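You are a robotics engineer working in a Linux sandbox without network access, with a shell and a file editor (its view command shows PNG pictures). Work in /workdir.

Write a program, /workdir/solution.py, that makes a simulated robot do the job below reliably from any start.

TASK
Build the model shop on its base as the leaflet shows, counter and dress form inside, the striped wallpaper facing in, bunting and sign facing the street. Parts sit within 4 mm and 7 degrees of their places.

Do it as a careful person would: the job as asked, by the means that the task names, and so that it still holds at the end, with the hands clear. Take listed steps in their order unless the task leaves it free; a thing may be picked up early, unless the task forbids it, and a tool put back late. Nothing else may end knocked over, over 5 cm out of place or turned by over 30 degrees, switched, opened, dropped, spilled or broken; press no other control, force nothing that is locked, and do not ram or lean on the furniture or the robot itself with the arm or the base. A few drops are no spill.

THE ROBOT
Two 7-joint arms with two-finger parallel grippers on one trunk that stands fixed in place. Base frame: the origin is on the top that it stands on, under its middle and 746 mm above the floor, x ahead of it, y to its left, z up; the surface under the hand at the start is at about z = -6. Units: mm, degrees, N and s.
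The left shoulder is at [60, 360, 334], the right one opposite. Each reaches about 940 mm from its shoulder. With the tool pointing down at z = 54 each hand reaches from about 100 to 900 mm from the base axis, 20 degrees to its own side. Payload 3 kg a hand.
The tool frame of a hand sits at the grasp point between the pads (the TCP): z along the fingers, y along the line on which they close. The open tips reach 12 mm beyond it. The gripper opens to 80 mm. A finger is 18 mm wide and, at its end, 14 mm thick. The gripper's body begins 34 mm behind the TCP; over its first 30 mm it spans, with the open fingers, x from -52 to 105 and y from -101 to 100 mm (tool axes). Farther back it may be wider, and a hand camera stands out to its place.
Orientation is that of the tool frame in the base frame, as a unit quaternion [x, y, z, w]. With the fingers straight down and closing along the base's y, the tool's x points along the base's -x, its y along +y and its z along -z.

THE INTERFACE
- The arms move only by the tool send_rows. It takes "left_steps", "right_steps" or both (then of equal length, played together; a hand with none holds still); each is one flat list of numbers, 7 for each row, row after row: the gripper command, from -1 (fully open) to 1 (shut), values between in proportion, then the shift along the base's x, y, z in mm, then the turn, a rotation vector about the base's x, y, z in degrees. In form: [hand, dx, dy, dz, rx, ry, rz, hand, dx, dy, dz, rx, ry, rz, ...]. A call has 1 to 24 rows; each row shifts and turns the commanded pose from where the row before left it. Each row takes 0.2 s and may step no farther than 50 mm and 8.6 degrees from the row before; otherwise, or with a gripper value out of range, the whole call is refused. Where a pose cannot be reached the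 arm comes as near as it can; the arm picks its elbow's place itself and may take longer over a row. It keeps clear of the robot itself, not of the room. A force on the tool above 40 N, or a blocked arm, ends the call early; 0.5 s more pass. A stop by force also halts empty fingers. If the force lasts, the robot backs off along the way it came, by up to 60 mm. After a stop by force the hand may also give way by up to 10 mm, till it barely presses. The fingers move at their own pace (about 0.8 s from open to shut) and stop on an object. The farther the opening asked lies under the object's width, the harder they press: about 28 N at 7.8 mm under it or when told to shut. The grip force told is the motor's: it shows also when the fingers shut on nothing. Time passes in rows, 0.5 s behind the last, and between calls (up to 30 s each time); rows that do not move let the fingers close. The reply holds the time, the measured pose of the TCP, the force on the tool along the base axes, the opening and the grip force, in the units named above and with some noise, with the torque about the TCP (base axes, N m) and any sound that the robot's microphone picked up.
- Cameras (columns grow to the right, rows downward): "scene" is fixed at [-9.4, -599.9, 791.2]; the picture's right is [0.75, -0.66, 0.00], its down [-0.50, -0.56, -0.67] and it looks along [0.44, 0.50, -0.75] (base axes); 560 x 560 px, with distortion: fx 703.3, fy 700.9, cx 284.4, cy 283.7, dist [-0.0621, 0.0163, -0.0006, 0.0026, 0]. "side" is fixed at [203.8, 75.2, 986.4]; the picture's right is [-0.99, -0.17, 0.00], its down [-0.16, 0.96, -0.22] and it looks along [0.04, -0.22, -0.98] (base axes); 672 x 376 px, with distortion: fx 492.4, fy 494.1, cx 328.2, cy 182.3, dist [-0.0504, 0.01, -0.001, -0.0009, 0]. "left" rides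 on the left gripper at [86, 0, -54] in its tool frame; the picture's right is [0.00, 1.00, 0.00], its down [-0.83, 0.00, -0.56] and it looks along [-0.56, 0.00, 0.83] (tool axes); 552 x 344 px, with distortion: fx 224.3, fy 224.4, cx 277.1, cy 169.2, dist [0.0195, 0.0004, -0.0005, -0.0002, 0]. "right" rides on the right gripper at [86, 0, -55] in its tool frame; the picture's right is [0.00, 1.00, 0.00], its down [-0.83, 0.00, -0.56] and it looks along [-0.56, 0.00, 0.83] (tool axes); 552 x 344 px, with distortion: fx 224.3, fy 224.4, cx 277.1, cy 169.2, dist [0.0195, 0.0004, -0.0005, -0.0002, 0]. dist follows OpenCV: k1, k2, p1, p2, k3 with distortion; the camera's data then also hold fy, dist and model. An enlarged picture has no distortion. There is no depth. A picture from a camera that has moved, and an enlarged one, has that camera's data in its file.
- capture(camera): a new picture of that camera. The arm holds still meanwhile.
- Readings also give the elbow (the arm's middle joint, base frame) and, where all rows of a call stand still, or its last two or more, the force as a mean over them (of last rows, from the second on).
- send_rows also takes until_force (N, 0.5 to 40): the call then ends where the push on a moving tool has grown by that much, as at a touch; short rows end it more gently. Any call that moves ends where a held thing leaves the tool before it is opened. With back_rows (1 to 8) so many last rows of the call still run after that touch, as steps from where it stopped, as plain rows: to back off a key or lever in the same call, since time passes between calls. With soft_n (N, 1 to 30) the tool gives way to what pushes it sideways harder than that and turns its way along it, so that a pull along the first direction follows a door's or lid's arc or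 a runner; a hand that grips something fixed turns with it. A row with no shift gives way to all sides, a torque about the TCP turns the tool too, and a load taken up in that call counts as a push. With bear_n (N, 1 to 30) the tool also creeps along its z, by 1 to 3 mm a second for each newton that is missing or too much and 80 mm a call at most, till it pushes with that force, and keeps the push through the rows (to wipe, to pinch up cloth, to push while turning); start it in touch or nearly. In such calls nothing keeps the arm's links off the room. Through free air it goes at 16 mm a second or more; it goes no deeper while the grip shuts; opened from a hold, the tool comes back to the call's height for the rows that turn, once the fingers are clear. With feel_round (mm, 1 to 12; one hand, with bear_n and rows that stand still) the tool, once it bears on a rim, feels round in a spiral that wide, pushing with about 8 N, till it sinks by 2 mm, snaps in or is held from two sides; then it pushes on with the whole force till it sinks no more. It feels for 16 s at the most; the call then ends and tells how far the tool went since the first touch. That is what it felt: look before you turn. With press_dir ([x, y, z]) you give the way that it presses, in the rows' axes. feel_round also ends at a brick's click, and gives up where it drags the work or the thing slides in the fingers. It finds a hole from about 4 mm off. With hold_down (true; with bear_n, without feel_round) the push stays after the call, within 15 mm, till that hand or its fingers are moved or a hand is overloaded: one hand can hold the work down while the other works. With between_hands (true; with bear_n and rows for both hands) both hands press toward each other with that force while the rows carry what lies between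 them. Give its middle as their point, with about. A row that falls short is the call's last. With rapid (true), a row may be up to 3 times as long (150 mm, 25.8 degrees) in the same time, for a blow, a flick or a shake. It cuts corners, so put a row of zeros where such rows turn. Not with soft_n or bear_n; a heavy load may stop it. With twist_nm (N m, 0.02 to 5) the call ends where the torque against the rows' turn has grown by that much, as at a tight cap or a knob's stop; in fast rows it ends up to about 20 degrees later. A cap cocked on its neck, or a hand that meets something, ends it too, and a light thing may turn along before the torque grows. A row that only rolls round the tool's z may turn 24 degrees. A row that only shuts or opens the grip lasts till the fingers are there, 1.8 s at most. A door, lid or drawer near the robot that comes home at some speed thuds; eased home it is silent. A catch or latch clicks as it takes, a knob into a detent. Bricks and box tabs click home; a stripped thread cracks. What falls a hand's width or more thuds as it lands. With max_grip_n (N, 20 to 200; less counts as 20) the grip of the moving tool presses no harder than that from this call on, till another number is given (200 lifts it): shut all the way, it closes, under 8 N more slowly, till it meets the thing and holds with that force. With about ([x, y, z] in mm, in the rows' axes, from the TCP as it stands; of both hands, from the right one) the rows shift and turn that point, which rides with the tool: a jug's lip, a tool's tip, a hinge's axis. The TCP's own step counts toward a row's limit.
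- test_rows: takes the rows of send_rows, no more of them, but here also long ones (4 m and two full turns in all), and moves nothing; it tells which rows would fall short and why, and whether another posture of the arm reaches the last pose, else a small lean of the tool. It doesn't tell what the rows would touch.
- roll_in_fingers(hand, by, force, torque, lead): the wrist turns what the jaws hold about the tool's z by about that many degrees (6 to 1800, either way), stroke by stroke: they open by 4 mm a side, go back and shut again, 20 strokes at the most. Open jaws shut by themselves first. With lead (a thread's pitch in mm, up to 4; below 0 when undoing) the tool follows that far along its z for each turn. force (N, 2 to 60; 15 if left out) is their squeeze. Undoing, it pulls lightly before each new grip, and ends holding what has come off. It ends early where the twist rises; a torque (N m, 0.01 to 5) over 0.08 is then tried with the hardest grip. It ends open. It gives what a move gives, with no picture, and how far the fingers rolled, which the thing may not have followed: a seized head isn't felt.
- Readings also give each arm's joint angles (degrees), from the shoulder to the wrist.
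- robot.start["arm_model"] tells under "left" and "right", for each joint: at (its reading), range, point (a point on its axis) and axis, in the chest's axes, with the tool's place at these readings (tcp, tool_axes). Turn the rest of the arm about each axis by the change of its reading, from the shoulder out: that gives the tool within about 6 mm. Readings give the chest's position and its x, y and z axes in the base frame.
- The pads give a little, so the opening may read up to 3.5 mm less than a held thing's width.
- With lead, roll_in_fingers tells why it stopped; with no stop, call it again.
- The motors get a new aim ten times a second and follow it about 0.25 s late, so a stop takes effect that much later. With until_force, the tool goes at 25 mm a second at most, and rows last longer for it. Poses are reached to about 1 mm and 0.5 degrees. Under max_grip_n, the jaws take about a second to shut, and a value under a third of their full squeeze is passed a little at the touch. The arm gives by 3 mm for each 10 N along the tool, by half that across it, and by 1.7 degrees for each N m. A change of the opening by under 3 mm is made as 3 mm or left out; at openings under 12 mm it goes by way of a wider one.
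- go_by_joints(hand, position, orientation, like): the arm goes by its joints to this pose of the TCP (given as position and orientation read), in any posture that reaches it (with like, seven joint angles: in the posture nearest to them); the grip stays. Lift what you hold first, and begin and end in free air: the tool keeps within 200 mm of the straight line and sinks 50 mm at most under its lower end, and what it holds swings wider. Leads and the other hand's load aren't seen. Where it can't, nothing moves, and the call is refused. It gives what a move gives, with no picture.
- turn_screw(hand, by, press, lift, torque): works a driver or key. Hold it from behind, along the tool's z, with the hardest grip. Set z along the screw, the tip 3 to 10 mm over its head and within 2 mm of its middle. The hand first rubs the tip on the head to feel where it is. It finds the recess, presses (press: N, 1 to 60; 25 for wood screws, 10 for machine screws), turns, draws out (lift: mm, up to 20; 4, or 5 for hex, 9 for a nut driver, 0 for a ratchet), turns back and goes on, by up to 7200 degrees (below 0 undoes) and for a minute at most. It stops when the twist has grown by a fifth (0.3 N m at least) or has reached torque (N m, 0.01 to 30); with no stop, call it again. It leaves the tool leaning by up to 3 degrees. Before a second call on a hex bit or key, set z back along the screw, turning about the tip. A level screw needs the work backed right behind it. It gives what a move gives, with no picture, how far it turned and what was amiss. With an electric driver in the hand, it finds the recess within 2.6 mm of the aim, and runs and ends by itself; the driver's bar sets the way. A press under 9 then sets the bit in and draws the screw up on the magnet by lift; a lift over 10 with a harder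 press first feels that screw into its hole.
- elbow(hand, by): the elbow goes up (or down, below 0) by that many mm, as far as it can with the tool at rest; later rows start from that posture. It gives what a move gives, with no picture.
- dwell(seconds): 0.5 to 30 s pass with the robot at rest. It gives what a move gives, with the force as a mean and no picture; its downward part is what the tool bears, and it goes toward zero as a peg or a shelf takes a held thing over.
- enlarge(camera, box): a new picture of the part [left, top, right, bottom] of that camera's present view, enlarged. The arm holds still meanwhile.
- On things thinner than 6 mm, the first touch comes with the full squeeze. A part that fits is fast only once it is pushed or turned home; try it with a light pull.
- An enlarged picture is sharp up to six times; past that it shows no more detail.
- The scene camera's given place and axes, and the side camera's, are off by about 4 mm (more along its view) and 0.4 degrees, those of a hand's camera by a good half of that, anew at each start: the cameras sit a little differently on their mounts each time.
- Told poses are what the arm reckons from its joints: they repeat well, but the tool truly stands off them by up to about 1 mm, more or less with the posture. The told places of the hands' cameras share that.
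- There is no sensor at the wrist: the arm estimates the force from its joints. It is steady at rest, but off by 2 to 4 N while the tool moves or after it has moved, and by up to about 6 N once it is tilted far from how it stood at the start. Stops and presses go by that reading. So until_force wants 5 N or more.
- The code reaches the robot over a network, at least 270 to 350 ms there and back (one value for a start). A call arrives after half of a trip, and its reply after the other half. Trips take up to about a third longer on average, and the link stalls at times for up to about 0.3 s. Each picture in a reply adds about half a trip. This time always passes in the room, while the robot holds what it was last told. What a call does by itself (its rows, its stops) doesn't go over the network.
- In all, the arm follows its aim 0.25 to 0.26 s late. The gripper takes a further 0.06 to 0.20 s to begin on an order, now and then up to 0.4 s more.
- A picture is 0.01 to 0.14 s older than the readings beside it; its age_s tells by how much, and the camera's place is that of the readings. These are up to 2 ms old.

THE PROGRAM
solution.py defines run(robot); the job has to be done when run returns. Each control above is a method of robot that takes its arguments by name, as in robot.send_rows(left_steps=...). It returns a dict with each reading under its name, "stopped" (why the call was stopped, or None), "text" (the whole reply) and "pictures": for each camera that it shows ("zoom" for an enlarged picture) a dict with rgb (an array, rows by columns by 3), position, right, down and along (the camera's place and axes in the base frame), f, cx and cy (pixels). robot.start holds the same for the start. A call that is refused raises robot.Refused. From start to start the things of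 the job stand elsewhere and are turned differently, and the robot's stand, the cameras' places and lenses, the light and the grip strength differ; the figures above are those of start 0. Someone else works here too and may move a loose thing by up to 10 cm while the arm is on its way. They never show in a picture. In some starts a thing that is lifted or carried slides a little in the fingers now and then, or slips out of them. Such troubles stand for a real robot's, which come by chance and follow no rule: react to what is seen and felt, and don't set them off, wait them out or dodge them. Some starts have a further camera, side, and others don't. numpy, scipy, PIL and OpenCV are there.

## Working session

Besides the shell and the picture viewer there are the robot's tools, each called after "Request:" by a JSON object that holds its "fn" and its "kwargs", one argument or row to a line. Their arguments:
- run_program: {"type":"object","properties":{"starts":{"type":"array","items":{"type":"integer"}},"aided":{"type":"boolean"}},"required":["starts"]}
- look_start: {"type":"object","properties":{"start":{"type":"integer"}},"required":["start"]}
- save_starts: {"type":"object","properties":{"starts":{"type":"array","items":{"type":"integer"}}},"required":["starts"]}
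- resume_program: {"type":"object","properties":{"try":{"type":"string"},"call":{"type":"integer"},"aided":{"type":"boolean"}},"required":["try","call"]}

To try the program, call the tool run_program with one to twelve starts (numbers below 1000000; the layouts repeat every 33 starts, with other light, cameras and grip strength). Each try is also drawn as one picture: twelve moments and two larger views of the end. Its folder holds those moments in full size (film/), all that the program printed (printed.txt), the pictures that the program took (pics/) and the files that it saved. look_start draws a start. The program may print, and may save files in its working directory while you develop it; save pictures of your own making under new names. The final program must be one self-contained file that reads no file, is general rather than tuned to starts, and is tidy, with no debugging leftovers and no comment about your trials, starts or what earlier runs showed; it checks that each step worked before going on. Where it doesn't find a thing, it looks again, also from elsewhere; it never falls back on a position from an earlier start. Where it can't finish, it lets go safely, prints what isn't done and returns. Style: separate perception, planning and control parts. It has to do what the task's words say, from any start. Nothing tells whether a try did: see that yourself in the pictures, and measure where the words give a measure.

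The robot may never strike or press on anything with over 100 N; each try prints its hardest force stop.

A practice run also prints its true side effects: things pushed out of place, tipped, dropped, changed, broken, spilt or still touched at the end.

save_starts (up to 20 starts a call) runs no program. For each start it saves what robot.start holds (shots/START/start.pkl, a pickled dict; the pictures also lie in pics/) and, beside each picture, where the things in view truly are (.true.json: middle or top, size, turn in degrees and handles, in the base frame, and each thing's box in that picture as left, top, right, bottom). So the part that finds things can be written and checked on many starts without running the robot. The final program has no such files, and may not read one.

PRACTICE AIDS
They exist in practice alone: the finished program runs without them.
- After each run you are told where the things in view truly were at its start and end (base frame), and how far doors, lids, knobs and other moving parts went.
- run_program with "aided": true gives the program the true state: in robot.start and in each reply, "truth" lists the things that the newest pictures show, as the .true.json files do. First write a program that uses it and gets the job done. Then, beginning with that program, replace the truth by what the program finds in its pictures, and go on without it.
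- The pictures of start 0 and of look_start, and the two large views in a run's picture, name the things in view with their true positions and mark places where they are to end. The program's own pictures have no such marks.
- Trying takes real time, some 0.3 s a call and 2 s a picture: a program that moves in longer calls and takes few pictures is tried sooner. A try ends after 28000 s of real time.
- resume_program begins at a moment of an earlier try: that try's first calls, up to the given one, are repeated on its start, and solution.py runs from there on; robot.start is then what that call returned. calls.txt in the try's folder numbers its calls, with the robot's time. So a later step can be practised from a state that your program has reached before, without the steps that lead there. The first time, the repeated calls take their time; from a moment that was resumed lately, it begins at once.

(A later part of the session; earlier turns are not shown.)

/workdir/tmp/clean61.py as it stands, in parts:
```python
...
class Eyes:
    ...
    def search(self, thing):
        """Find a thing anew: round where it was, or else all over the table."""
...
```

```bash
cd /workdir && cat dev/src/00_head.py dev/src/10_kit.py
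```

```text
"""Builds the model shop on its base, step by step as the leaflet shows.

Sections: geometry, the kit, the world, perception, planning, control, the job.
Lengths are in mm, angles in degrees, poses are 4 x 4 matrices.
"""
import copy
import itertools
from contextlib import suppress
from dataclasses import dataclass, replace
from functools import cache, cached_property

import cv2
import numpy as np
from numpy.linalg import inv as inverse
from scipy import ndimage
from scipy.spatial.transform import Rotation

# =============================================================================
# Geometry
# =============================================================================

UP = np.array([0.0, 0.0, 1.0])


def pose(x=0.0, y=0.0, z=0.0, rx=0.0, ry=0.0, rz=0.0):
    """Pose from a shift and a rotation vector."""
    T = np.eye(4)
    T[:3, :3] = cv2.Rodrigues(np.radians([rx, ry, rz]))[0]
    T[:3, 3] = x, y, z
    return T


def apply(T, points):
    return np.asarray(points, float) @ T[:3, :3].T + T[:3, 3]


def shifted(T, by):
    out = T.copy()
    out[:3, 3] += by
    return out


def slid(T, x, y, turn):
    """The pose after a shift and a turn on the level."""
    return pose(*(T[:3, 3] + (x, y, 0)), rz=turn) @ shifted(T, -T[:3, 3])


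def turn_between(A, B):
    """Rotation vector, in the outer frame, that turns pose A into pose B."""
    return Rotation.from_matrix(B[:3, :3] @ A[:3, :3].T).as_rotvec(degrees=True)


def yaw_of(T):
    return np.degrees(np.arctan2(T[1, 0], T[0, 0]))


def angle_between(a, b):
    return np.degrees(np.arccos(np.clip(unit(a) @ unit(b), -1, 1)))


def norm(v):
    return np.linalg.norm(v, axis=-1)


def unit(v):
    v = np.asarray(v, float)
    return v / np.maximum(norm(v), 1e-9)[..., None]


def dot(a, b):
    return np.einsum("...i,...i->...", a, b)


def first(items):
    return items[0]


def wrap(angle, period=360.0):
    return (angle + period / 2) % period - period / 2


@dataclass
class Boxes:
    """Blocks, given by the poses of their middles and their half sizes."""
    poses: np.ndarray
    halves: np.ndarray

    @staticmethod
    def spanning(*spans):
        """Blocks from (x0, x1, y0, y1, z0, z1)."""
        ends = np.reshape(spans, (-1, 3, 2)).astype(float)
        poses = np.tile(np.eye(4), (len(ends), 1, 1))
        poses[:, :3, 3] = ends.mean(2)
        return Boxes(poses, np.ptp(ends, axis=2) / 2)

    def __add__(self, other):
        return Boxes(np.concatenate([self.poses, other.poses]), np.concatenate([self.halves, other.halves]))

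    def __getitem__(self, chosen):
        return Boxes(self.poses[chosen], self.halves[chosen])

    def moved(self, T):
        return Boxes(T @ self.poses, self.halves)

    def corners(self, spare=0.0):
        offsets = (self.halves[:, None] + spare) * list(itertools.product((-1, 1), repeat=3))
        return (offsets @ self.poses[:, :3, :3].swapaxes(1, 2) + self.poses[:, None, :3, 3]).reshape(-1, 3)

    def local(self, points):
        """Points in the frame of each block: (..., block, 3)."""
        turns, middles = self.poses[:, :3, :3], self.poses[:, :3, 3]
        return np.tensordot(points, turns, (-1, 1)) - np.einsum("bi,bij->bj", middles, turns)

    def distances(self, points):
        return norm(np.maximum(np.abs(self.local(points)) - self.halves, 0))

    def gaps(self, poses, halves):
        """Least distance from these blocks to each of the given ones; below 0 where they overlap."""
        bound = self.distances(poses[:, :3, 3]) - norm(halves)[:, None]
        theirs, mine = np.nonzero(bound < 40)
        back = self.poses[mine, :3, :3].transpose(0, 2, 1)
        turn = back @ poses[theirs, :3, :3]
        offset = dot(back, (poses[theirs, :3, 3] - self.poses[mine, :3, 3])[:, None])
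        own, other = np.broadcast_to(np.eye(3), turn.shape), turn.transpose(0, 2, 1)
        crossed = np.cross(own[:, :, None], other[:, None] + 1e-6).reshape(-1, 9, 3)
        axes = unit(np.concatenate([own, other, crossed], 1))
        apart = (np.abs(dot(axes, offset[:, None])) - dot(np.abs(axes), self.halves[mine, None])
                 - dot(np.abs(axes @ turn), halves[theirs, None]))
        bound[theirs, mine] = np.maximum(bound[theirs, mine], apart.max(1))
        return bound.min(1, initial=1e3)

    def hide(self, eye, points, pad=0.0):
        """Which of the points these blocks, grown by pad, hide from the eye."""
        start, ends, halves = self.local(eye), self.local(points), self.halves + pad
        with np.errstate(divide="ignore", invalid="ignore"):
            a, b = (-halves - start) / (ends - start), (halves - start) / (ends - start)
        enter, leave = np.minimum(a, b).max(-1), np.maximum(a, b).min(-1)
        return ((enter < leave) & (enter < 1) & (enter > 0)).any(-1)


# =============================================================================
# The kit, at its nominal size
# =============================================================================

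TAB = 8.5
HOLE_DEPTH = 9.0
WALL_HEIGHT = 70.0
BASE_HEIGHT = 14.0
RACK_HEIGHT = 14.0


class Shape:
    """A solid of stacked rings: circles (radius, z) or rectangles (half length, half width, z).

    holes are the dark rectangles (x, y, length, width) in its top; hue is that of its paint, in degrees.
    """

    def __init__(self, profile, holes=(), hue=None):
        self.round = len(profile[0]) == 2
        if self.round:
            angles = np.radians(np.arange(0, 360, 15))
            ring = np.c_[np.cos(angles), np.sin(angles)]
            profile = [(r, r, z) for r, z in profile]
        else:
            ring = np.array([(1, 1), (-1, 1), (-1, -1), (1, -1)])
        self.profile, self.holes, self.hue = np.array(profile, float), holes, hue
        self.rings = np.array([np.c_[ring * (hx, hy), np.full(len(ring), z)] for hx, hy, z in profile])
        self.bottom, self.top = self.profile[[0, -1], 2]
        self.half = self.profile[:, :2].max(0)
        self.flat = self.half[1] < 3


def panel(length, tab_length, height=WALL_HEIGHT):
    tab, half = tab_length / 2, length / 2
    return Shape([(tab, 1.8, 0), (tab, 1.8, TAB), (half, 2, TAB), (half, 2, TAB + height)])


BASE = Shape([(95, 58, -BASE_HEIGHT), (95, 58, 0)], holes=[
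    (0, 47, 136, 4), (-73, 22, 4, 30), (73, 22, 4, 30), (-48, -3, 40, 4), (28, -3, 80, 4),
    (-30, 26, 30, 16), (28, 20, 14, 14), (-78, -36, 14, 14), (-18, -36, 14, 14), (78, -38, 14, 14)])
RACK = Shape([(82.5, 105, -RACK_HEIGHT), (82.5, 105, 0)], holes=[
    (0, 90, 136, 4), (0, 45, 80, 4), (-40, 0, 40, 4), (45, 0, 30, 4), (-45, -45, 30, 4), (-35, -90, 50, 4),
    (60, -45, 14, 14), (45, -90, 14, 14)])
ROOF = Shape([(68, 21, 0), (71, 23, 5), (79, 29, 5), (79, 29, 18)], holes=[(-12, -16, 50, 4), (55, 10, 13, 13)])
COUNTER = Shape([(14, 7, 0), (14.9, 7.9, 1), (14.9, 7.9, 27.5), (17, 9, 28.5), (17, 9, 31.5)], hue=172)
CHIMNEY = Shape([(5.5, 5.5, 0), (6.4, 6.4, 1), (6.4, 6.4, 28.5), (8, 8, 29), (8, 8, 32.5)], hue=10)
STAND = Shape([(5.9, 0), (6.9, 1), (6.9, 18), (2.2, 21), (2.2, 41.5), (1, 43.5)], hue=35)
FORM = Shape([(10, 0), (10, 3), (6.5, 14), (9.5, 25), (3, 29), (3, 33)], hue=290)
POT = Shape([(5.9, 0), (6.9, 1), (6.9, 10), (9.4, 24), (5.5, 24.2), (8.6, 28.5), (2.5, 31.8)], hue=8)
LAMP = Shape([(5.9, 0), (6.9, 1), (6.9, 20.5), (2.6, 26.5), (2.6, 65), (4.9, 65), (7.1, 79), (8.3, 79), (0.6, 85.5)])


@dataclass(eq=False)
class Thing:
    """A thing on the table; its frame lies at its foot, that of a board in its top."""
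    name: str
    shape: Shape
    pose: np.ndarray = None
    scale: float = 1.0

    def at(self, x=0.0, y=0.0, z=0.0, yaw=0.0):
        """Pose of a place that is given in this thing's nominal measures."""
        return self.pose @ pose(*np.multiply((x, y, z), self.scale), rz=yaw)

    def box(self, rings=None):
        """A block round the thing, or round so many of its lowest rings."""
        hx, hy, top = self.shape.profile[:rings].max(0)
        return Boxes.spanning(self.scale * np.array([-hx, hx, -hy, hy, self.shape.bottom, top]))

    @property
    def middle(self):
        return apply(self.pose, self.box().poses[0, :3, 3])

    @property
    def tilt(self):
        return angle_between(self.pose[:3, 2], UP)

    @property
    def heading(self):
        """The direction on the table of its length or, where it lies, of its upright."""
        return yaw_of(self.pose @ pose(ry=-90 * (45 < self.tilt < 135)))

    def corners(self, spare=0.0):
        return self.box().moved(self.pose).corners(spare)

    @property
    def placed(self):
        return False

    def vertices(self):
        return apply(self.pose, self.shape.rings.reshape(-1, 3) * self.scale)


@dataclass
class Hold:
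    """How a part is held.

    pose: its pose in the tool frame, which began as first; taken: its pose on the table before it was taken up.
    setbacks: how often it has failed to go home from this hold.
    """
    hand: str
    pose: np.ndarray
    width: float
    taken: np.ndarray = None
    setbacks: int = 0

    def __post_init__(self):
        self.first = self.pose


@dataclass(eq=False)
class Part(Thing):
    """A part of the shop.

    seat: x, y and z of its foot on the thing named in support.
    entry: how deep it goes into that thing, or over it.
    turns: the turns about its upright at which it is seated rightly.
    berth: x, y and z of its foot in the rack, if it has a place there.
    sidestep: how far beside its seat, along y, it comes down past its neighbours.
    pads: (x, z, closing direction, width) of the places where the fingers may take it.
    printed: the side, along y, on which a panel bears its stripes, bunting or letters.
    carrier: the name of the thing that it stands in now.
    fumbles: how often the fingers have failed to take it up where it fell.
    """
    support: str = "base"
    seat: tuple = ()
    entry: float = HOLE_DEPTH
    turns: tuple = (0,)
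    berth: tuple = None
    sidestep: float = 0.0
    pads: tuple = ()
    printed: int = 0
    carrier: str = None
    hold: Hold = None
    fumbles: int = 0

    def __post_init__(self):
        if self.berth and self.pose is None:
            self.carrier = "rack"

    @property
    def placed(self):
        return self.carrier == self.support

    @property
    def loose(self):
        return self.pose is not None and not self.hold and not self.carrier

    @property
    def lies_flat(self):
        return self.shape.flat and abs(self.pose[2, 1]) > 0.99


def kit_parts():
    """The parts in the order of the leaflet's steps."""
    def wall(name, shape, seat, turn, berth, offsets=(0,), z=0.0, **more):
        return Part(name, shape, seat=(*seat, z - TAB), entry=TAB, turns=(turn,), berth=(*berth, -TAB),
                    pads=[(offset, shape.top - 14, 90, 4) for offset in offsets], **more)

    def turned(name, shape, seat, height, width, **more):
        return Part(name, shape, seat=seat, turns=tuple(range(0, 360, 15)),
                    pads=[(0, height, direction, width) for direction in range(0, 180, 15)], **more)

    return [
        Part("counter", COUNTER, seat=(-30, 26, -HOLE_DEPTH), turns=(0, 180),
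             pads=[(0, 26, 90, 18), (0, 26, 0, 34), (10, 26, 90, 18), (-10, 26, 90, 18)]),
        turned("stand", STAND, (28, 20, -HOLE_DEPTH), 21, 14),
        turned("dress form", FORM, (0, 0, 30), 25, 18, support="stand", entry=13.5),
        wall("long wall", panel(150, 136), (0, 47), 0, (0, 90), (0, -25, 25), printed=-1),
        wall("left wall", panel(44, 30), (-73, 22), -90, (-45, -45), (0, -10, 10), sidestep=-4, printed=1),
        wall("right wall", panel(44, 30), (73, 22), 90, (45, 0), (0, -10, 10), sidestep=-4, printed=1),
        wall("window", panel(94, 80), (28, -3), 0, (0, 45), (0, -24, 24), sidestep=-4, printed=-1),
        wall("gate", panel(54, 40), (-48, -3), 0, (-40, 0), (0, -14, 14), sidestep=-5, printed=1),
        Part("roof", ROOF, seat=(0, 22, WALL_HEIGHT - 5), entry=5, pads=[(x, 14, 90, 58) for x in (0, -20, 20)]),
        Part("chimney", CHIMNEY, support="roof", seat=(55, 10, ROOF.top - HOLE_DEPTH), turns=(0, 90, 180, 270),
             pads=[(0, 27, 0, 16), (0, 27, 90, 16)]),
        wall("sign", panel(64, 50, 24), (-12, -16), 0, (-35, -90), (0, -18, 18), ROOF.top, support="roof", printed=-1),
        turned("lamp", LAMP, (78, -38, -HOLE_DEPTH), 78, 16, berth=(45, -90, -HOLE_DEPTH)),
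        turned("left pot", POT, (-78, -36, -HOLE_DEPTH), 23.5, 18),
        turned("middle pot", POT, (-18, -36, -HOLE_DEPTH), 23.5, 18),
    ]
```

Request:
{"fn": "run_program", "kwargs": {
  "starts": [201,202,203,204,206,207],
  "aided": true
}}

```text
start 201: the program ran to its end; ended at 1464 s after 884 calls; force stops 0; side effects: none; picture: runs/064_start201/film.png
truly, at the start (base frame, mm): shop base middle [289.0, -184.0, 2.0], turned -91.0 degrees; shop counter middle [176.0, -349.0, 11.0], turned -24.0 degrees; dress form stand middle [528.0, -115.0, 17.0], turned -101.0 degrees; dress form middle [329.0, -354.0, 12.0], turned 114.0 degrees; long shop wall middle [411.0, 41.0, 40.0], turned -92.0 degrees; short shop wall middle [275.0, 90.0, 40.0], turned -92.0 degrees; short shop wall middle [318.0, -3.0, 40.0], turned -92.0 degrees; gate panel middle [321.0, 84.0, 40.0], turned -92.0 degrees; window panel middle [365.0, 42.0, 40.0], turned -92.0 degrees; shop roof middle [510.0, -276.0, 4.0], turned 100.0 degrees; shop sign middle [229.0, 81.0, 17.0], turned -92.0 degrees; chimney middle [415.0, -179.0, 11.0], turned -135.0 degrees; rose pot middle [404.0, -336.0, 10.0], turned -53.0 degrees; rose pot middle [474.0, -115.0, 10.0], turned 63.0 degrees; street lamp middle [227.0, 0.0, 44.0], turned -92.0 degrees; book cover middle [345.0, -562.0, 9.0], turned -87.0 degrees
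truly, at the end (base frame, mm): shop base middle [263.0, -137.0, 2.0], turned 167.0 degrees; shop counter middle [286.0, -169.0, 16.0], turned -14.0 degrees; dress form stand middle [230.0, -150.0, 22.0], turned -120.0 degrees; dress form middle [230.0, -150.0, 47.0], turned 108.0 degrees; long shop wall middle [252.0, -183.0, 40.0], turned 166.0 degrees; short shop wall middle [330.0, -176.0, 40.0], turned 76.0 degrees; short shop wall middle [186.0, -141.0, 40.0], turned -103.0 degrees; gate panel middle [311.0, -145.0, 40.0], turned 167.0 degrees; window panel middle [236.0, -126.0, 40.0], turned 167.0 degrees; shop roof middle [257.0, -159.0, 85.0], turned 166.0 degrees; shop sign middle [273.0, -146.0, 102.0], turned 166.0 degrees; chimney middle [201.0, -155.0, 101.0], turned 166.0 degrees; rose pot middle [349.0, -120.0, 16.0], turned 40.0 degrees; rose pot middle [289.0, -105.0, 16.0], turned 38.0 degrees; street lamp middle [195.0, -80.0, 44.0], turned -14.0 degrees; spacer strip middle [249.0, -714.0, 7.0], turned 3.0 degrees
BAD [] 0

start 202: the program ran to its end; ended at 971 s after 593 calls; force stops 0; side effects: none; picture: runs/064_start202/film.png
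truly, at the start (base frame, mm): shop base middle [155.0, -94.0, -1.0], turned 171.0 degrees; shop counter middle [339.0, -101.0, 9.0], turned 146.0 degrees; dress form stand middle [109.0, -191.0, 15.0], turned 134.0 degrees; dress form middle [436.0, -346.0, 10.0], turned -138.0 degrees; long shop wall middle [493.0, 55.0, 40.0], turned -93.0 degrees; short shop wall middle [349.0, 110.0, 40.0], turned -93.0 degrees; short shop wall middle [393.0, 10.0, 40.0], turned -93.0 degrees; gate panel middle [397.0, 102.0, 40.0], turned -93.0 degrees; window panel middle [444.0, 57.0, 40.0], turned -93.0 degrees; shop roof middle [463.0, -164.0, 2.0], turned 141.0 degrees; shop sign middle [300.0, 101.0, 15.0], turned -93.0 degrees; chimney middle [294.0, -185.0, 9.0], turned -78.0 degrees; rose pot middle [254.0, -321.0, 8.0], turned -68.0 degrees; rose pot middle [251.0, -255.0, 8.0], turned 41.0 degrees; street lamp middle [296.0, 15.0, 44.0], turned -93.0 degrees; book page middle [336.0, -558.0, 6.0], turned -97.0 degrees
truly, at the end (base frame, mm): shop base middle [155.0, -93.0, -1.0], turned 171.0 degrees; shop counter middle [182.0, -126.0, 14.0], turned 171.0 degrees; dress form stand middle [121.0, -110.0, 21.0], turned 118.0 degrees; dress form middle [121.0, -110.0, 47.0], turned 106.0 degrees; long shop wall middle [147.0, -143.0, 40.0], turned 171.0 degrees; short shop wall middle [229.0, -129.0, 40.0], turned 81.0 degrees; short shop wall middle [73.0, -105.0, 40.0], turned -99.0 degrees; gate panel middle [206.0, -98.0, 40.0], turned 171.0 degrees; window panel middle [125.0, -85.0, 40.0], turned 171.0 degrees; shop roof middle [151.0, -116.0, 87.0], turned 171.0 degrees; shop sign middle [167.0, -101.0, 105.0], turned 171.0 degrees; chimney middle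 [90.0, -118.0, 105.0], turned -99.0 degrees; rose pot middle [180.0, -58.0, 14.0], turned -49.0 degrees; rose pot middle [245.0, -68.0, 14.0], turned 112.0 degrees; street lamp middle [78.0, -39.0, 44.0], turned -85.0 degrees; book back board middle [269.0, -741.0, 14.0], turned -97.0 degrees
BAD [] 0

start 203: the program ran to its end; ended at 1189 s after 704 calls; force stops 0; side effects: none; picture: runs/064_start203/film.png
truly, at the start (base frame, mm): shop base middle [162.0, -187.0, 1.0], turned -33.0 degrees; shop counter middle [283.0, -472.0, 10.0], turned 9.0 degrees; dress form stand middle [365.0, -284.0, 15.0], turned 15.0 degrees; dress form middle [267.0, -363.0, 10.0], turned -152.0 degrees; long shop wall middle [323.0, 19.0, 37.0], turned -124.0 degrees; short shop wall middle [241.0, 126.0, 37.0], turned -124.0 degrees; short shop wall middle [228.0, 31.0, 37.0], turned -124.0 degrees; gate panel middle [273.0, 98.0, 37.0], turned -124.0 degrees; window panel middle [288.0, 43.0, 37.0], turned -124.0 degrees; shop roof middle [364.0, -155.0, 3.0], turned -97.0 degrees; shop sign middle [200.0, 143.0, 15.0], turned -124.0 degrees; chimney middle [311.0, -393.0, 10.0], turned -81.0 degrees; rose pot middle [451.0, -198.0, 9.0], turned 103.0 degrees; rose pot middle [430.0, -56.0, 9.0], turned 30.0 degrees; street lamp middle [157.0, 79.0, 40.0], turned -124.0 degrees; shop leaflet middle [579.0, -205.0, 123.0], turned -91.0 degrees
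truly, at the end (base frame, mm): shop base middle [239.0, -166.0, 1.0], turned 69.0 degrees; shop counter middle [205.0, -184.0, 14.0], turned 70.0 degrees; dress form stand middle [230.0, -134.0, 20.0], turned -41.0 degrees; dress form middle [230.0, -134.0, 43.0], turned 136.0 degrees; long shop wall middle [197.0, -150.0, 37.0], turned 69.0 degrees; short shop wall middle [195.0, -223.0, 37.0], turned -21.0 degrees; short shop wall middle [244.0, -93.0, 37.0], turned 159.0 degrees; gate panel middle [225.0, -210.0, 37.0], turned 69.0 degrees; window panel middle [251.0, -142.0, 37.0], turned 69.0 degrees; shop roof middle [220.0, -158.0, 78.0], turned 70.0 degrees; shop sign middle [230.0, -173.0, 94.0], turned 70.0 degrees; chimney middle [229.0, -105.0, 94.0], turned 160.0 degrees; rose pot middle [264.0, -194.0, 14.0], turned -77.0 degrees; rose pot middle [245.0, -247.0, 14.0], turned -111.0 degrees; street lamp middle [299.0, -109.0, 40.0], turned -128.0 degrees; book back board middle [294.0, -757.0, 18.0], turned -90.0 degrees
BAD [] 0

start 204: the program ran to its end; ended at 1253 s after 756 calls; force stops 0; side effects: none; picture: runs/064_start204/film.png
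truly, at the start (base frame, mm): shop base middle [322.0, -328.0, 2.0], turned -88.0 degrees; shop counter middle [209.0, -211.0, 11.0], turned -171.0 degrees; dress form stand middle [210.0, -295.0, 16.0], turned 143.0 degrees; dress form middle [125.0, -554.0, 11.0], turned -9.0 degrees; long shop wall middle [478.0, -59.0, 39.0], turned -68.0 degrees; short shop wall middle [337.0, -68.0, 39.0], turned -68.0 degrees; short shop wall middle [412.0, -134.0, 39.0], turned -68.0 degrees; gate panel middle [380.0, -56.0, 39.0], turned -68.0 degrees; window panel middle [436.0, -76.0, 39.0], turned -68.0 degrees; shop roof middle [488.0, -427.0, 4.0], turned 80.0 degrees; shop sign middle [299.0, -94.0, 16.0], turned -68.0 degrees; chimney middle [401.0, -499.0, 11.0], turned 22.0 degrees; rose pot middle [323.0, -538.0, 10.0], turned -29.0 degrees; rose pot middle [201.0, -433.0, 10.0], turned -1.0 degrees; street lamp middle [329.0, -168.0, 42.0], turned -68.0 degrees; wall rack middle [395.0, -93.0, 2.0], turned -68.0 degrees
truly, at the end (base frame, mm): shop base middle [370.0, -328.0, 2.0], turned -146.0 degrees; shop counter middle [409.0, -332.0, 15.0], turned -146.0 degrees; dress form stand middle [359.0, -360.0, 21.0], turned 170.0 degrees; dress form middle [358.0, -360.0, 45.0], turned -8.0 degrees; long shop wall middle [397.0, -366.0, 39.0], turned -146.0 degrees; short shop wall middle [443.0, -305.0, 39.0], turned 124.0 degrees; short shop wall middle [322.0, -386.0, 39.0], turned -56.0 degrees; gate panel middle [408.0, -298.0, 39.0], turned -146.0 degrees; window panel middle [346.0, -340.0, 39.0], turned -146.0 degrees; shop roof middle [382.0, -346.0, 82.0], turned -146.0 degrees; shop sign middle [383.0, -326.0, 99.0], turned -146.0 degrees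; chimney middle [343.0, -385.0, 98.0], turned 34.0 degrees; rose pot middle [365.0, -288.0, 15.0], turned 87.0 degrees; rose pot middle [414.0, -255.0, 15.0], turned -106.0 degrees; street lamp middle [285.0, -340.0, 42.0], turned 4.0 degrees; book page middle [207.0, -699.0, 9.0], turned -92.0 degrees
BAD [] 0

start 206: the program ran to its end; ended at 1395 s after 827 calls; force stops 0; side effects: none; picture: runs/064_start206/film.png
truly, at the start (base frame, mm): shop base middle [274.0, -200.0, 2.0], turned -74.0 degrees; shop counter middle [435.0, -382.0, 11.0], turned 21.0 degrees; dress form stand middle [441.0, -43.0, 17.0], turned -64.0 degrees; dress form middle [295.0, -361.0, 12.0], turned -70.0 degrees; long shop wall middle [317.0, 29.0, 39.0], turned -88.0 degrees; short shop wall middle [185.0, 69.0, 39.0], turned -88.0 degrees; short shop wall middle [232.0, -17.0, 39.0], turned -88.0 degrees; gate panel middle [229.0, 65.0, 39.0], turned -88.0 degrees; window panel middle [274.0, 28.0, 39.0], turned -88.0 degrees; shop roof middle [438.0, -240.0, 4.0], turned 100.0 degrees; shop sign middle [142.0, 58.0, 17.0], turned -88.0 degrees; chimney middle [377.0, -424.0, 11.0], turned -8.0 degrees; rose pot middle [374.0, -365.0, 10.0], turned 141.0 degrees; rose pot middle [125.0, -184.0, 10.0], turned 109.0 degrees; street lamp middle [145.0, -20.0, 42.0], turned -88.0 degrees; book page middle [362.0, -547.0, 10.0], turned -90.0 degrees
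truly, at the end (base frame, mm): shop base middle [272.0, -149.0, 2.0], turned 168.0 degrees; shop counter middle [295.0, -179.0, 16.0], turned -12.0 degrees; dress form stand middle [241.0, -163.0, 21.0], turned -154.0 degrees; dress form middle [242.0, -163.0, 45.0], turned -111.0 degrees; long shop wall middle [262.0, -196.0, 39.0], turned 168.0 degrees; short shop wall middle [337.0, -184.0, 39.0], turned 78.0 degrees; short shop wall middle [198.0, -156.0, 39.0], turned -101.0 degrees; gate panel middle [318.0, -156.0, 39.0], turned 169.0 degrees; window panel middle [246.0, -141.0, 39.0], turned 168.0 degrees; shop roof middle [267.0, -170.0, 81.0], turned 169.0 degrees; shop sign middle [281.0, -157.0, 97.0], turned 169.0 degrees; chimney middle [213.0, -169.0, 96.0], turned 78.0 degrees; rose pot middle [296.0, -119.0, 15.0], turned 140.0 degrees; rose pot middle [353.0, -130.0, 15.0], turned -179.0 degrees; street lamp middle [205.0, -98.0, 42.0], turned -11.0 degrees; spacer strip middle [177.0, -738.0, 7.0], turned 0.0 degrees
BAD [('long wall', [0.0, 2.6, 0.5], 4, 0)] 1

start 207: the program ran to its end; ended at 1376 s after 813 calls; force stops 0; side effects: none; picture: runs/064_start207/film.png
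truly, at the start (base frame, mm): shop base middle [363.0, -320.0, -2.0], turned -86.0 degrees; shop counter middle [102.0, -485.0, 7.0], turned 139.0 degrees; dress form stand middle [500.0, -157.0, 14.0], turned -52.0 degrees; dress form middle [265.0, -393.0, 8.0], turned 17.0 degrees; long shop wall middle [515.0, -30.0, 38.0], turned -89.0 degrees; short shop wall middle [371.0, 14.0, 38.0], turned -89.0 degrees; short shop wall middle [421.0, -80.0, 38.0], turned -89.0 degrees; gate panel middle [419.0, 10.0, 38.0], turned -89.0 degrees; window panel middle [467.0, -31.0, 38.0], turned -89.0 degrees; shop roof middle [532.0, -419.0, 0.0], turned 63.0 degrees; shop sign middle [324.0, 3.0, 14.0], turned -89.0 degrees; chimney middle [403.0, -538.0, 8.0], turned 107.0 degrees; rose pot middle [334.0, -461.0, 7.0], turned -175.0 degrees; rose pot middle [182.0, -230.0, 7.0], turned -116.0 degrees; street lamp middle [326.0, -82.0, 41.0], turned -89.0 degrees; book cover middle [391.0, -670.0, 5.0], turned -85.0 degrees
truly, at the end (base frame, mm): shop base middle [388.0, -296.0, -2.0], turned -143.0 degrees; shop counter middle [430.0, -299.0, 13.0], turned -143.0 degrees; dress form stand middle [377.0, -331.0, 19.0], turned 63.0 degrees; dress form middle [377.0, -331.0, 44.0], turned 63.0 degrees; long shop wall middle [418.0, -336.0, 38.0], turned -143.0 degrees; short shop wall middle [464.0, -269.0, 38.0], turned 127.0 degrees; short shop wall middle [340.0, -361.0, 38.0], turned -53.0 degrees; gate panel middle [427.0, -263.0, 38.0], turned -143.0 degrees; window panel middle [363.0, -311.0, 38.0], turned -143.0 degrees; shop roof middle [401.0, -315.0, 83.0], turned -143.0 degrees; shop sign middle [401.0, -294.0, 101.0], turned -143.0 degrees; chimney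 middle [361.0, -358.0, 101.0], turned 127.0 degrees; rose pot middle [380.0, -254.0, 12.0], turned -29.0 degrees; rose pot middle [431.0, -217.0, 12.0], turned 101.0 degrees; street lamp middle [298.0, -313.0, 41.0], turned -9.0 degrees; book page middle [297.0, -679.0, 4.0], turned -85.0 degrees
BAD [] 0
```

```bash
cd /workdir && python3 dev/lg.py '064_start206' all | cut -c1-260 | head -40; grep -n "long wall\|_lon" runs/064_start206/log.txt | cut -c1-200 | head -50
```

```text
# 064_start206
 c3 E:left 0.94 t2 S:stan 0.77/0.45
175 counter right 2.7 L-12.0: [002_cou 0.01/140 (32,41,-1 t0)] [003_cou 0.02/70 (33,40,-0 t0)] <counter LOST> w5 c6 E:coun 1.07 t1
259 rescue counter right 10.7 17.4 [12. 0. 19.]: ^294
297 counter right 0.3 L-0.1 to None: p-0
330 counter left 0.8 L0.0: ^351 <goon 7.76> p8 S p-0
390 slide base [ 0. 50.] -120.0: w7 c8 E:base 1.20 t0
481 stand left 0.7 L0.0: ^504 <goon 7.24> p-0
534 dress form left 1.9 L12 to stand: ^551 S p-0
579 long wall left 0.8 L0.0: ^593 p0
620 left wall right 2.4 L-12.0: ^643 p-0
676 right wall left 0.8 L0.0: ^693 p0
719 window left 2.2 L0.0: ^735 p-0
762 gate left 1.4 L-12.0: ^777 S p0
830 slide roof [-22.4 26.8] 0.0: w9 c10 E:roof 1.17 t0
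935 roof left 2.9 L0.0: ^960 p-0
984 chimney right 3.2 L-22 to roof: ^1002 <goon 7.59> p7 <goon 8.15> p8 p-0
1067 sign right 3.2 L-22 to roof: ^1082 <goon 8.47> p8 S [144_sig 0.99/46 (1,0,-3 t0)] <goon 10.61> p11 [146_sig 0.96/46 (1,0,-4 t1)] S p1
1143 lamp left 0.8 L0.0: ^1161 <goon 1.05> p1
1190 left pot left 2.7 L-12 to None: ^1207 p0
1250 left pot left 3.2 L30.0: ^1266 <goon 8.26> p8 p-0
1306 middle pot left 4.8 L30.0: ^1324 S p-0
109:   579 ==== long wall left 0.868 lean 0.0 to base
115:   599   fit 049_long_wall 0.90/64 [ 0.    0.73  0.   -0.06  0.   -0.11] true-est [ 0.9 -0.1 -0.8] tilt 0
117:   608   fit 051_long_wall 0.95/64 [ 0.    0.03  0.   -0.04  0.    0.02] true-est [ 0.3  0.1 -0.7] tilt 0
122:   620   fit 054_long_wall 0.96/67 [-0.14  0.01  0.06 -0.08 -0.02  0.05] true-est [ 0.7  0.6 -0.2] tilt 0
123:   620 confirm long wall 0.959
196:   830   fit 096_long_wall 0.90/44 [-0.01  0.04 -0.05 -0.17  0.06  0.08] true-est [ 1.3  0.  -0.1] tilt 0
197:   830   fit 097_long_wall 0.95/44 [ 0.07  0.   -0.19  0.05 -0.28  0.01] true-est [ 1.1 -0.1  0.1] tilt 0
198:   830   fit 098_long_wall 0.99/60 [-0.26  0.01  0.23 -0.45 -0.51  0.38] true-est [ 0.7  0.3 -0.3] tilt 0
199:   830 confirm long wall 0.994
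411:  1389 END long wall [0.  2.6 0.5] 4 0.0
```

```bash
cd /workdir && cat dev/src/75_hands.py
```

```text
# =============================================================================
# Control: handling the parts
# =============================================================================

TOUCH = 6.0
PUSH = 12.0
SEATED = 2.5
# (x, y, height over a hole's rim) along a way down that circles, since the arm finds its aim to half a millimetre only.
SPIRAL = np.array([(1.5 * np.cos(0.9 * k), 1.5 * np.sin(0.9 * k), 1 - 0.17 * k) for k in range(21)]
                  + [(0, 0, -3), (0, 0, -4)])
# How far beside a hole a part is aimed, try after try.
AIMS = np.array([(0, 0), (0, 0), (0, 0), (1, 0), (-0.7, 0.7), (-0.7, -0.7)])


def require_grip(part, grip):
    """Check that a part is still held as it was planned for."""
    slip = part.hold.pose @ grip
    if norm(slip[:3, 3]) > 6 or norm(turn_between(np.eye(4), slip)) > 6:
        raise Trouble(f"the {part.name} has slid in the fingers")


class Insertion:
    """Brings a held part from above its goal down into it."""

    def __init__(self, hands, part, plan):
        self.rig, self.mover, self.eyes = hands.rig, hands.mover, hands.eyes
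        self.part, self.plan, self.hand, self.goal = part, plan, plan.place.hand, plan.goal
        self.board = self.goal.support and hands.world.board_under(self.goal.support)
        clutter, _ = hands.planner.surroundings(part)
        self.blind = not part.shape.flat and blindness(self.tool_at(0), self.goal.pose(), clutter)

    def tool_at(self, height, beside=(0, 0)):
        """The tool's pose that puts the part this high over its goal."""
        return self.goal.pose() @ pose(*beside, height, rz=self.plan.turn) @ inverse(self.part.hold.pose)

    def height(self):
        self.mover.check_load(self.hand)
        return (self.part.pose - self.goal.pose())[2, 3]

    def look(self, reaches, from_side):
        """See how the part sits in the fingers, and where its goal is."""
        self.mover.check_load(self.hand)
        picture = self.rig.look(self.hand, self.part.corners(12))
        sure = self.eyes.check_hold(self.part, picture, reaches)
        if self.board:
            self.eyes.sight(self.hand, self.board, reaches, [picture])
        if from_side or not (sure or self.part.shape.flat):
            self.eyes.inspect(self.part, self.board)
        require_grip(self.part, self.plan.grip)

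    def line_up(self):
        """Bring the part straight over its goal; gives the tool's pose there."""
        self.look(WIDE, from_side=not self.board)
        self.rig.require_reach(self.hand, self.tool_at(0))
        self.rig.move(self.hand, self.tool_at(self.height(), (0, self.goal.sidestep)))
        return self.tool_at(self.height())

    def lower(self):
        """Bring the part down, and try it on its hole until it is home."""
        rig, hand, goal = self.rig, self.hand, self.goal
        for gap, step in ((25, 5), (5, 2.5)):
            if rig.move(hand, self.tool_at(goal.entry + gap, (0, goal.sidestep)), step, 8):
                note("blocked at", self.height())  #DBG
                raise Blocked(self.part)
        for count, beside in enumerate(AIMS if self.board else AIMS[:1]):
            if count:
                puzzling = abs(self.height() - goal.entry) > SEATED
                rig.move(hand, shifted(rig.aim[hand], (goal.entry + 3) * UP), 2.5)
                self.look(WIDE, from_side=puzzling or count % 2 == 0)
            else:
                self.look(NARROW, from_side=self.board and self.blind)
            self.push(beside, circling=count > 0 and self.part.shape is not FORM)
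            note("pushed", count, TOUCH, self.height(), (inverse(goal.pose(0)) @ self.part.pose)[:2, 3], "lever", round(leverage(rig.joints(hand))))  #DBG
            if abs(self.height()) < SEATED * (1 if self.board else 2):
                return
        raise Blocked(self.part)

    def push(self, beside, circling):
        """Come down until the part touches, and go on for as long as it sinks; firmly once it has entered."""
        rig, hand, entry = self.rig, self.hand, self.goal.entry
        rig.move(hand, self.tool_at(entry + 3, beside), 2, 8)
        if not (circling and rig.follow(hand, [self.tool_at(entry + at[2], beside + at[:2]) for at in SPIRAL], 14)):
            rig.move(hand, self.tool_at(-4, beside), 1, TOUCH)
        before = np.inf
        while 1 < (height := self.height()) < before - 0.8:
            note("  goon", height)  #DBG
            rig.move(hand, shifted(rig.aim[hand], -(height + 5) * UP), 1, PUSH if height < entry - SEATED else TOUCH)
            before = height


class Hands:
    """Takes parts up, puts them down and slides things over the table."""

    def __init__(self, rig, world, planner, mover, eyes):
        self.rig, self.world, self.planner, self.mover, self.eyes = rig, world, planner, mover, eyes
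        self.way_out, self.access = {}, None

    def arrive(self, access):
        """Take a hand to the beginning of its straight way."""
        self.access = access
        self.mover.park(OTHER[access.hand], access.rest, [access.above])
        self.mover.go(access.hand, access.above)
        self.way_out[access.hand] = self.rig.aim[access.hand]

    def withdraw(self):
        """Take a hand that is at the work back, the way it came."""
        while self.way_out:
            hand, above = self.way_out.popitem()
            start = self.rig.aim[hand]
            way = (above - start)[:3, 3]
            self.rig.move(hand, shifted(start, unit(way) * min(norm(way), 15)), step=4)
            self.rig.move(hand, shifted(start, way), step=20)
            self.mover.check_load(hand)

    def let_go(self, hand, width):
        self.rig.set_opening(hand, width + RELEASE_SPARE)
        if part := self.world.held(hand):
            part.hold = None

    def approach(self, part, plan):
        """Bring the fingers down to a part, looking at it on the way."""
        rig, hand = self.rig, plan.pick.hand
        rig.set_opening(hand, plan.width + plan.spare)
        self.arrive(plan.pick)
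        rig.require_reach(hand, part.pose @ plan.grip)
        pictures = [self.eyes.sight(hand, part, WIDE)]
        for height in (40, 0):
            if rig.move(hand, shifted(part.pose @ plan.grip, unit(plan.pick.lift) * height), 20, None if height else 8):
                raise Lost(part)
            if part.carrier:
                pictures.append(rig.look(hand, part.corners(6)))
            pictures.append(self.eyes.sight(hand, part, WIDE[1:], pictures[-1:]))
        rig.move(hand, part.pose @ plan.grip, step=2)

    def touch_down(self, hand):
        self.rig.move(hand, shifted(self.rig.aim[hand], -10 * UP), 1, TOUCH)

    def shut(self, part, plan):
        """Close the fingers on a part; gives how it is then held."""
        hand = plan.pick.hand
        width = self.rig.set_opening(hand, 0)
        note("shut", width, plan.width, self.rig.force(hand))  #DBG
        if not max(0 if part.shape.round else 0.6 * plan.width - 2, EMPTY_WIDTH) < width < plan.width + 2:
            self.let_go(hand, max(width, plan.width))
            raise Lost(part)
        return Hold(hand, inverse(self.rig.pose(hand)) @ part.pose, plan.width, part.pose)

    def pick(self, part, plan):
        """Take a part up."""
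        self.approach(part, plan)
        if part.lies_flat:
            self.touch_down(plan.pick.hand)
        part.hold, part.carrier = self.shut(part, plan), None
        note("lift")  #DBG
        self.withdraw()

    def hand_over(self, part, plan):
        """Let the other hand take a held part."""
        rig, giver, taker, before = self.rig, part.hold.hand, plan.pick.hand, copy.copy(part.hold)
        rig.set_opening(taker, plan.width + PICK_SPARE)
        self.mover.park(taker)
        self.mover.rise(giver, 240)
        self.mover.go(giver, plan.pick.rest)
        swing = 90 if part.shape.flat else 30
        self.eyes.inspect(part, swings=sorted(range(-swing, swing + 1, 15), key=abs))
        require_grip(part, inverse(before.pose))
        self.arrive(plan.pick)
        rig.require_reach(taker, part.pose @ plan.grip)
        for back in (70, 30, 0):
            if rig.move(taker, part.pose @ plan.grip @ pose(z=-back), 5, 8):
                raise Trouble(f"the {taker} hand meets the {part.name} too early")
            self.mover.check_load(giver)
            self.eyes.refit_hold(part, rig.pose(giver), [rig.look(taker, part.corners(12))], (1, 1, 1, 1, 3, 1), WIDE)
        rig.move(taker, part.pose @ plan.grip, 2, 8)
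        part.hold = replace(self.shut(part, plan), taken=np.eye(4))
        self.let_go(giver, before.width)
        self.way_out = {giver: rig.aim[giver] @ pose(z=-STANDOFF)}
        self.withdraw()

    def put(self, part, plan):
        """Lower a held part onto its goal, and let it go once it is home."""
        hand, goal, insertion = plan.place.hand, plan.goal, Insertion(self, part, plan)
        self.arrive(plan.place)
        self.way_out[hand] = insertion.line_up()
        insertion.lower()
        if isinstance(insertion.board, Part):
            self.centre(hand, insertion.board)
        self.let_go(hand, plan.width)
        self.world.move(part, goal.pose(0 if part.shape.round else plan.turn))
        part.carrier = goal.support and goal.support.name
        self.withdraw()
        self.eyes.sight(hand, part, WIDE)
        self.eyes.confirm(part, [self.rig.look(hand, part.corners(8))])

    def lay_down(self, part, access):
        """Lower a held part until it touches the table, and let it go."""
        hand, width = access.hand, part.hold.width
        self.arrive(access)
        self.rig.require_reach(hand, access.target)
        if not self.rig.move(hand, shifted(access.target, 10 * UP), 5, 8):
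            self.rig.move(hand, shifted(access.target, -4 * UP), 1.5, TOUCH)
        self.mover.check_load(hand)
        self.let_go(hand, width)
        self.withdraw()

    def centre(self, hand, roof):
        """Draw the roof back over its seat by the part in hand, since the walls sway in their slots."""
        self.eyes.sight(hand, roof, WIDE)
        seat = self.world.seated_pose(roof)
        home = slid(roof.pose, *(seat - roof.pose)[:2, 3], turn_between(roof.pose, seat)[2])
        note("centre", (home - roof.pose)[:2, 3], turn_between(roof.pose, home)[2])  #DBG
        self.rig.move(hand, home @ inverse(roof.pose) @ self.rig.aim[hand], 1, TOUCH)
        self.world.move(roof, home)

    def slide(self, slide, plan):
        """Draw a thing along its way, by a handle or else with the finger tips pressed on its top."""
        rig, hand, thing, handle = self.rig, plan.pick.hand, slide.thing, slide.handle
        self.approach(handle or thing, plan)
        if handle:
            self.shut(handle, plan)
        else:
            self.touch_down(hand)
        start = rig.aim[hand]
        lift = (self.way_out[hand] - start)[2, 3] * UP
        for T in slide.way[1:]:
            if rig.move(hand, T @ inverse(slide.way[0]) @ start, 5, touch=handle and 20, bear=None if handle else 7):
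                break
        self.world.move(thing, shifted(rig.aim[hand], (start - rig.aim[hand])[2, 3] * UP) @ inverse(start) @ thing.pose)
        self.let_go(hand, plan.width)
        self.way_out[hand] = shifted(rig.aim[hand], lift)
        self.withdraw()
```

```bash
cd /workdir && sed -n '236,300p;400,425p' runs/064_start206/log.txt | cut -c1-170; grep -h "END" runs/0[4-6]*/log.txt | python3 -c "
import sys,re,collections
D=collections.defaultdict(list)
for l in sys.stdin:
    m=re.search(r'END (.*) \[(.*)\] (\S+) (\S+)',l)
    if m:
        v=[float(x) for x in m[2].split()];D[m[1]].append((round(sum(x*x for x in v)**.5,1),float(m[3])))
for k,v in D.items(): print(k,len(v),sorted(v)[-6:])
"
```

```text
   984 ==== chimney right 3.272 lean -22.0 to roof
   994   fit 120_chimney 0.90/54 [ 0.38  0.1   0.52  0.01  0.04 -0.39] true-est [-0.3 -0.2 -1.1] tilt 0
   996   fit 121_chimney 0.86/108 [ 0.03  0.04  1.11  0.01  0.06 -0.2 ] true-est [-0.3 -0.3 -1.7] tilt 0
   999   fit 122_chimney 0.99/110 [ 0.39 -0.11  0.15  0.    0.09 -0.02] true-est [-0.7 -0.2 -0.7] tilt 0
  1002 shut 14.4 15.466 [-1.1  0.8 -0.6]
  1002 lift
  1008   fit 123_chimney 0.84/48 [ 0.17  0.16 -0.16 -0.01  0.43 -0.14] true-est [ 0.  -0.3  0.1] tilt 1
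  1008   fit 124_roof 0.93/184 [ 0.83 -0.14  0.16  0.04 -0.    0.07] true-est [-0.   0.4 -0.1] tilt 0
  1015   fit 125_chimney 0.88/40 [ 0.12  0.12 -0.05 -0.03  0.32  0.12] true-est [-0.2  0.2 -0. ] tilt 1
  1015   fit 126_roof 0.96/127 [-0.23 -0.04  0.27  0.04 -0.01  0.04] true-est [ 0.2  0.4 -0.2] tilt 0
  1019   REPLY send_rows ['stopped in row 7 (right hand): the f']
  1019   goon 7.597
  1021   REPLY send_rows ['stopped in row 3 (right hand): the f']
  1021 pushed 0 6.0 7.097 [-0.29 -0.37] lever 336
  1022   fit 127_chimney 0.82/40 [ 0.08 -0.03 -0.14 -0.08  0.06  0.12] true-est [ 0.1 -0.5 -0.4] tilt 1
  1022   fit 128_roof 0.95/149 [ 0.49  0.15  0.41  0.04  0.   -0.05] true-est [-0.3 -0.7 -0.3] tilt 0
  1032   REPLY send_rows ['stopped in row 4 (right hand): the f']
  1032   goon 8.158
  1034   REPLY send_rows ['stopped in row 3 (right hand): the f']
  1034 pushed 1 6.0 8.158 [-0.26 -0.42] lever 336
  1035   fit 129_chimney 0.83/40 [ 0.02  0.04 -0.02 -0.01  0.01  0.07] true-est [-0.5 -0.8 -0.4] tilt 1
  1035   fit 130_roof 0.95/149 [-0.89 -0.15  0.23  0.03  0.   -0.05] true-est [-0.4  0.4 -0.2] tilt 0
  1042   aligned [-0.14 -0.36 -0.14  0.03 -0.02 -0.13] 0.878
  1046   aligned [-0.4   0.06 -0.19  0.05 -0.   -0.02] 0.923
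  1046   fit 131_chimney 0.84/113 [-0.3   0.03  0.34 -0.11 -0.31  0.03 -0.04  0.2   0.08 -0.16  0.1   0.03] true-est [-0.4 -0.5 -0.7] tilt 1
  1046   fit 132_chimney 0.84/113 [-0.3   0.03  0.34 -0.11 -0.31  0.03 -0.04  0.2   0.08 -0.16  0.1   0.03] true-est [-0.4 -0.5 -0.7] tilt 1
  1046   fit 133_chimney 0.84/113 [-0.3   0.03  0.34 -0.11 -0.31  0.03 -0.04  0.2   0.08 -0.16  0.1   0.03] true-est [-0.4 -0.5 -0.7] tilt 1
  1046 inspected 0.743 [-0.   -0.16  0.34] [ 0.28 -0.18  0.03]
  1060   REPLY send_rows ['stopped in row 7 (right hand): the f']
  1060 pushed 2 6.0 -0.316 [-0.57 -0.38] lever 327
  1060   fit 134_roof 0.97/85 [0.54 0.2  0.08 0.04 0.01 0.07] true-est [ 0.1  0.2 -0. ] tilt 0
  1060 centre [-1.04 -2.92] -0.049
  1067   fit 135_roof 0.90/93 [-0.16  2.48  0.95  0.02  0.01  0.18] true-est [ 0.3 -0.3 -0.9] tilt 0
  1067   fit 136_chimney 0.85/44 [-0.33  0.07  0.11  0.46 -0.6  -0.06] true-est [-0.2  0.2 -0.7] tilt 0
  1067 confirm chimney 0.849
  1067 ==== sign right 3.256 lean -22.0 to roof
  1072   fit 137_rack 1.00/268 [ 0.54 -0.06  0.31  0.03  0.02 -0.02] true-est [-0.1  0.6 -0.9] tilt 0
  1074   fit 138_rack 0.72/234 [0.5  0.1  0.48 0.02 0.04 0.06] true-est [-0.6  0.5 -1.1] tilt 0
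  1078   fit 139_rack 0.69/144 [ 0.11 -0.28  0.48  0.02  0.02 -0.04] true-est [-0.7  0.8 -1.1] tilt 0
  1082 shut 3.9 3.867 [-1.5  0.4 -0.8]
  1082 lift
  1088   fit 140_sign 0.89/46 [ 0.   -0.16  0.   -0.02 -0.   -0.  ] true-est [ 0.2 -0.1 -0.1] tilt 0
  1088   fit 141_roof 0.92/68 [ 0.74  0.17  0.46  0.    0.01 -0.03] true-est [-0.5 -0.5 -0.4] tilt 0
  1094   fit 142_sign 0.87/46 [-0.   -0.04  0.    0.03  0.    0.11] true-est [ 0.4 -0.4 -0.3] tilt 0
  1094   fit 143_roof 0.92/70 [-0.02 -0.15  0.47  0.    0.01  0.01] true-est [-0.5 -0.4 -0.4] tilt 0
  1098   REPLY send_rows ['stopped in row 6 (right hand): the f']
  1098   goon 8.475
  1100   REPLY send_rows ['stopped in row 3 (right hand): the f']
  1100 pushed 0 6.0 8.475 [-1.09 -0.79] lever 357
  1102 SAG 32.706 45.386
  1102   fit 144_sign 0.99/46 [ 0.   -0.24  2.87 -0.03  0.    0.02] true-est [ 0.7  0.5 -3. ] tilt 0 !!! tool [-1.7  0.6  2.6]
  1102   fit 145_roof 0.90/70 [ 0.46 -0.77  0.28 -0.    0.04 -0.02] true-est [ 0.1  0.4 -0.2] tilt 0
  1108   REPLY send_rows ['stopped in row 10 (right hand): the ']
  1108   goon 10.617
  1109   REPLY send_rows ['stopped in row 3 (right hand): the f']
  1109 pushed 1 6.0 10.617 [-1.77 -1.12] lever 360
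  1111   fit 146_sign 0.96/46 [ 0.   -0.02  0.   -0.06  0.    0.06] true-est [ 1.   0.2 -3.7] tilt 1 !!! tool [-2.2  0.4  3.1]
  1111   fit 147_roof 0.91/70 [ 1.21  0.35  0.29  0.    0.01 -0.23] true-est [-0.1  0.1 -0.2] tilt 0
  1117   aligned [-0.5   0.47  0.12  0.03 -0.02 -0.02] 0.899
  1122   aligned [-1.06  0.6  -0.59  0.02  0.03 -0.13] 0.923
  1122 SAG 80.596 149.242
  1122   fit 148_sign 0.79/206 [ 1.16  0.05  3.11 -0.1  -0.12 -0.1  -0.15 -0.07  0.12  0.03 -0.09  0.02] true-est [-0.2  0.4 -0.8] tilt 1
  1122   fit 149_sign 0.79/206 [ 1.16  0.05  3.11 -0.1  -0.12 -0.1  -0.15 -0.07  0.12  0.03 -0.09  0.02] true-est [-0.2  0.4 -0.8] tilt 1
  1122   fit 150_sign 0.79/206 [ 1.16  0.05  3.11 -0.1  -0.12 -0.1  -0.15 -0.07  0.12  0.03 -0.09  0.02] true-est [-0.2  0.4 -0.8] tilt 1
  1122 inspected 0.804 [ 1.19 -0.25 -2.89] [-0.13 -0.1  -0.1 ]
  1376   fit 205_left_pot 0.89/89 [ 0.19  0.    0.5   0.87 -0.18  0.  ] true-est [ 0.8 -0.4 -1.6] tilt 0
  1376   fit 206_left_pot 0.75/82 [ 0.12  0.18  0.08 -0.5   0.17  0.  ] true-est [ 0.9  0.1 -1.1] tilt 0
  1376   fit 207_left_pot 0.84/66 [ 0.22  0.07  0.08 -0.21 -0.05  0.  ] true-est [ 0.9 -0.  -1.1] tilt 0
  1376 confirm left pot 0.892
  1376   fit 208_middle_pot 0.82/90 [-0.02 -0.03  0.25  0.33  0.27  0.  ] true-est [ 0.5 -0.9 -1.3] tilt 0
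  1376   fit 209_middle_pot 0.58/85 [-0.03 -0.02 -0.1   0.57 -0.28  0.  ] true-est [ 0.3 -0.9 -1. ] tilt 0
  1376   fit 210_middle_pot 0.82/60 [ 0.03  0.22 -0.09 -2.15  0.41  0.  ] true-est [ 0.8 -0.  -1. ] tilt 0
  1376 confirm middle pot 0.822
  1389 END counter [ 0.3 -0.6  0.7] 0 0.0
  1389 END stand [ 0.3  0.8 -0.1] 0 0.0
  1389 END dress form [-0.6  0.6 -0. ] 0 0.0
  1389 END long wall [0.  2.6 0.5] 4 0.0
  1389 END left wall [-0.3 -0.5  0.5] 0 0.0
  1389 END right wall [0.4 1.  0.5] 1 1.0
  1389 END window [0.  0.5 0.5] 0 0.0
  1389 END gate [-0.1  0.2  0.5] 0 1.0
  1389 END roof [0.5 0.3 0.7] 0 1.0
  1389 END chimney [ 0.4  0.9 -0. ] 0 0.0
  1389 END sign [1.1 0.2 0.5] 0 1.0
  1389 END lamp [0.7 0.8 0.6] 0 0.0
  1389 END left pot [ 0.1 -0.6 -0.4] 0 0.0
  1389 END middle pot [ 0.2  0.5 -0.4] 0 0.0
counter 68 [(1.1, 0.0), (1.2, 0.0), (1.3, 0.0), (1.3, 0.0), (1.3, 0.0), (1.3, 0.0)]
stand 68 [(1.2, 0.0), (1.3, 0.0), (1.3, 0.0), (1.3, 0.0), (1.3, 0.0), (1.4, 0.0)]
dress form 68 [(1.4, 0.0), (1.5, 0.0), (1.6, 0.0), (1.6, 0.0), (1.9, 0.0), (516.7, 90.0)]
long wall 68 [(1.4, 2.0), (1.7, 3.0), (2.0, 2.0), (2.6, 2.0), (2.6, 4.0), (140.7, 0.0)]
left wall 68 [(1.3, 0.0), (1.6, 0.0), (1.6, 1.0), (1.7, 0.0), (107.5, 0.0), (158.6, 0.0)]
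right wall 68 [(1.3, 0.0), (1.4, 0.0), (1.7, 0.0), (1.9, 0.0), (2.7, 4.0), (153.5, 0.0)]
window 68 [(1.4, 0.0), (1.4, 0.0), (1.4, 0.0), (1.7, 1.0), (180.6, 0.0), (628.8, 30.0)]
gate 68 [(1.2, 0.0), (1.2, 0.0), (1.3, 0.0), (1.9, 2.0), (214.8, 0.0), (265.0, 0.0)]
roof 68 [(2.0, 0.0), (2.2, 0.0), (2.6, 0.0), (148.6, 13.0), (239.7, 0.0), (254.3, 0.0)]
chimney 68 [(2.1, 0.0), (2.2, 0.0), (2.2, 0.0), (100.9, 13.0), (317.2, 0.0), (335.4, 0.0)]
sign 68 [(1.7, 0.0), (2.1, 0.0), (2.3, 0.0), (245.1, 0.0), (282.3, 0.0), (459.7, 45.0)]
lamp 68 [(1.5, 0.0), (1.6, 0.0), (1.6, 0.0), (119.6, 0.0), (193.3, 0.0), (262.2, 0.0)]
left pot 68 [(1.5, 0.0), (1.6, 0.0), (1.7, 0.0), (132.7, 0.0), (191.1, 0.0), (196.7, 0.0)]
middle pot 68 [(1.5, 0.0), (1.6, 0.0), (1.6, 0.0), (135.4, 0.0), (147.6, 0.0), (157.0, 0.0)]
```

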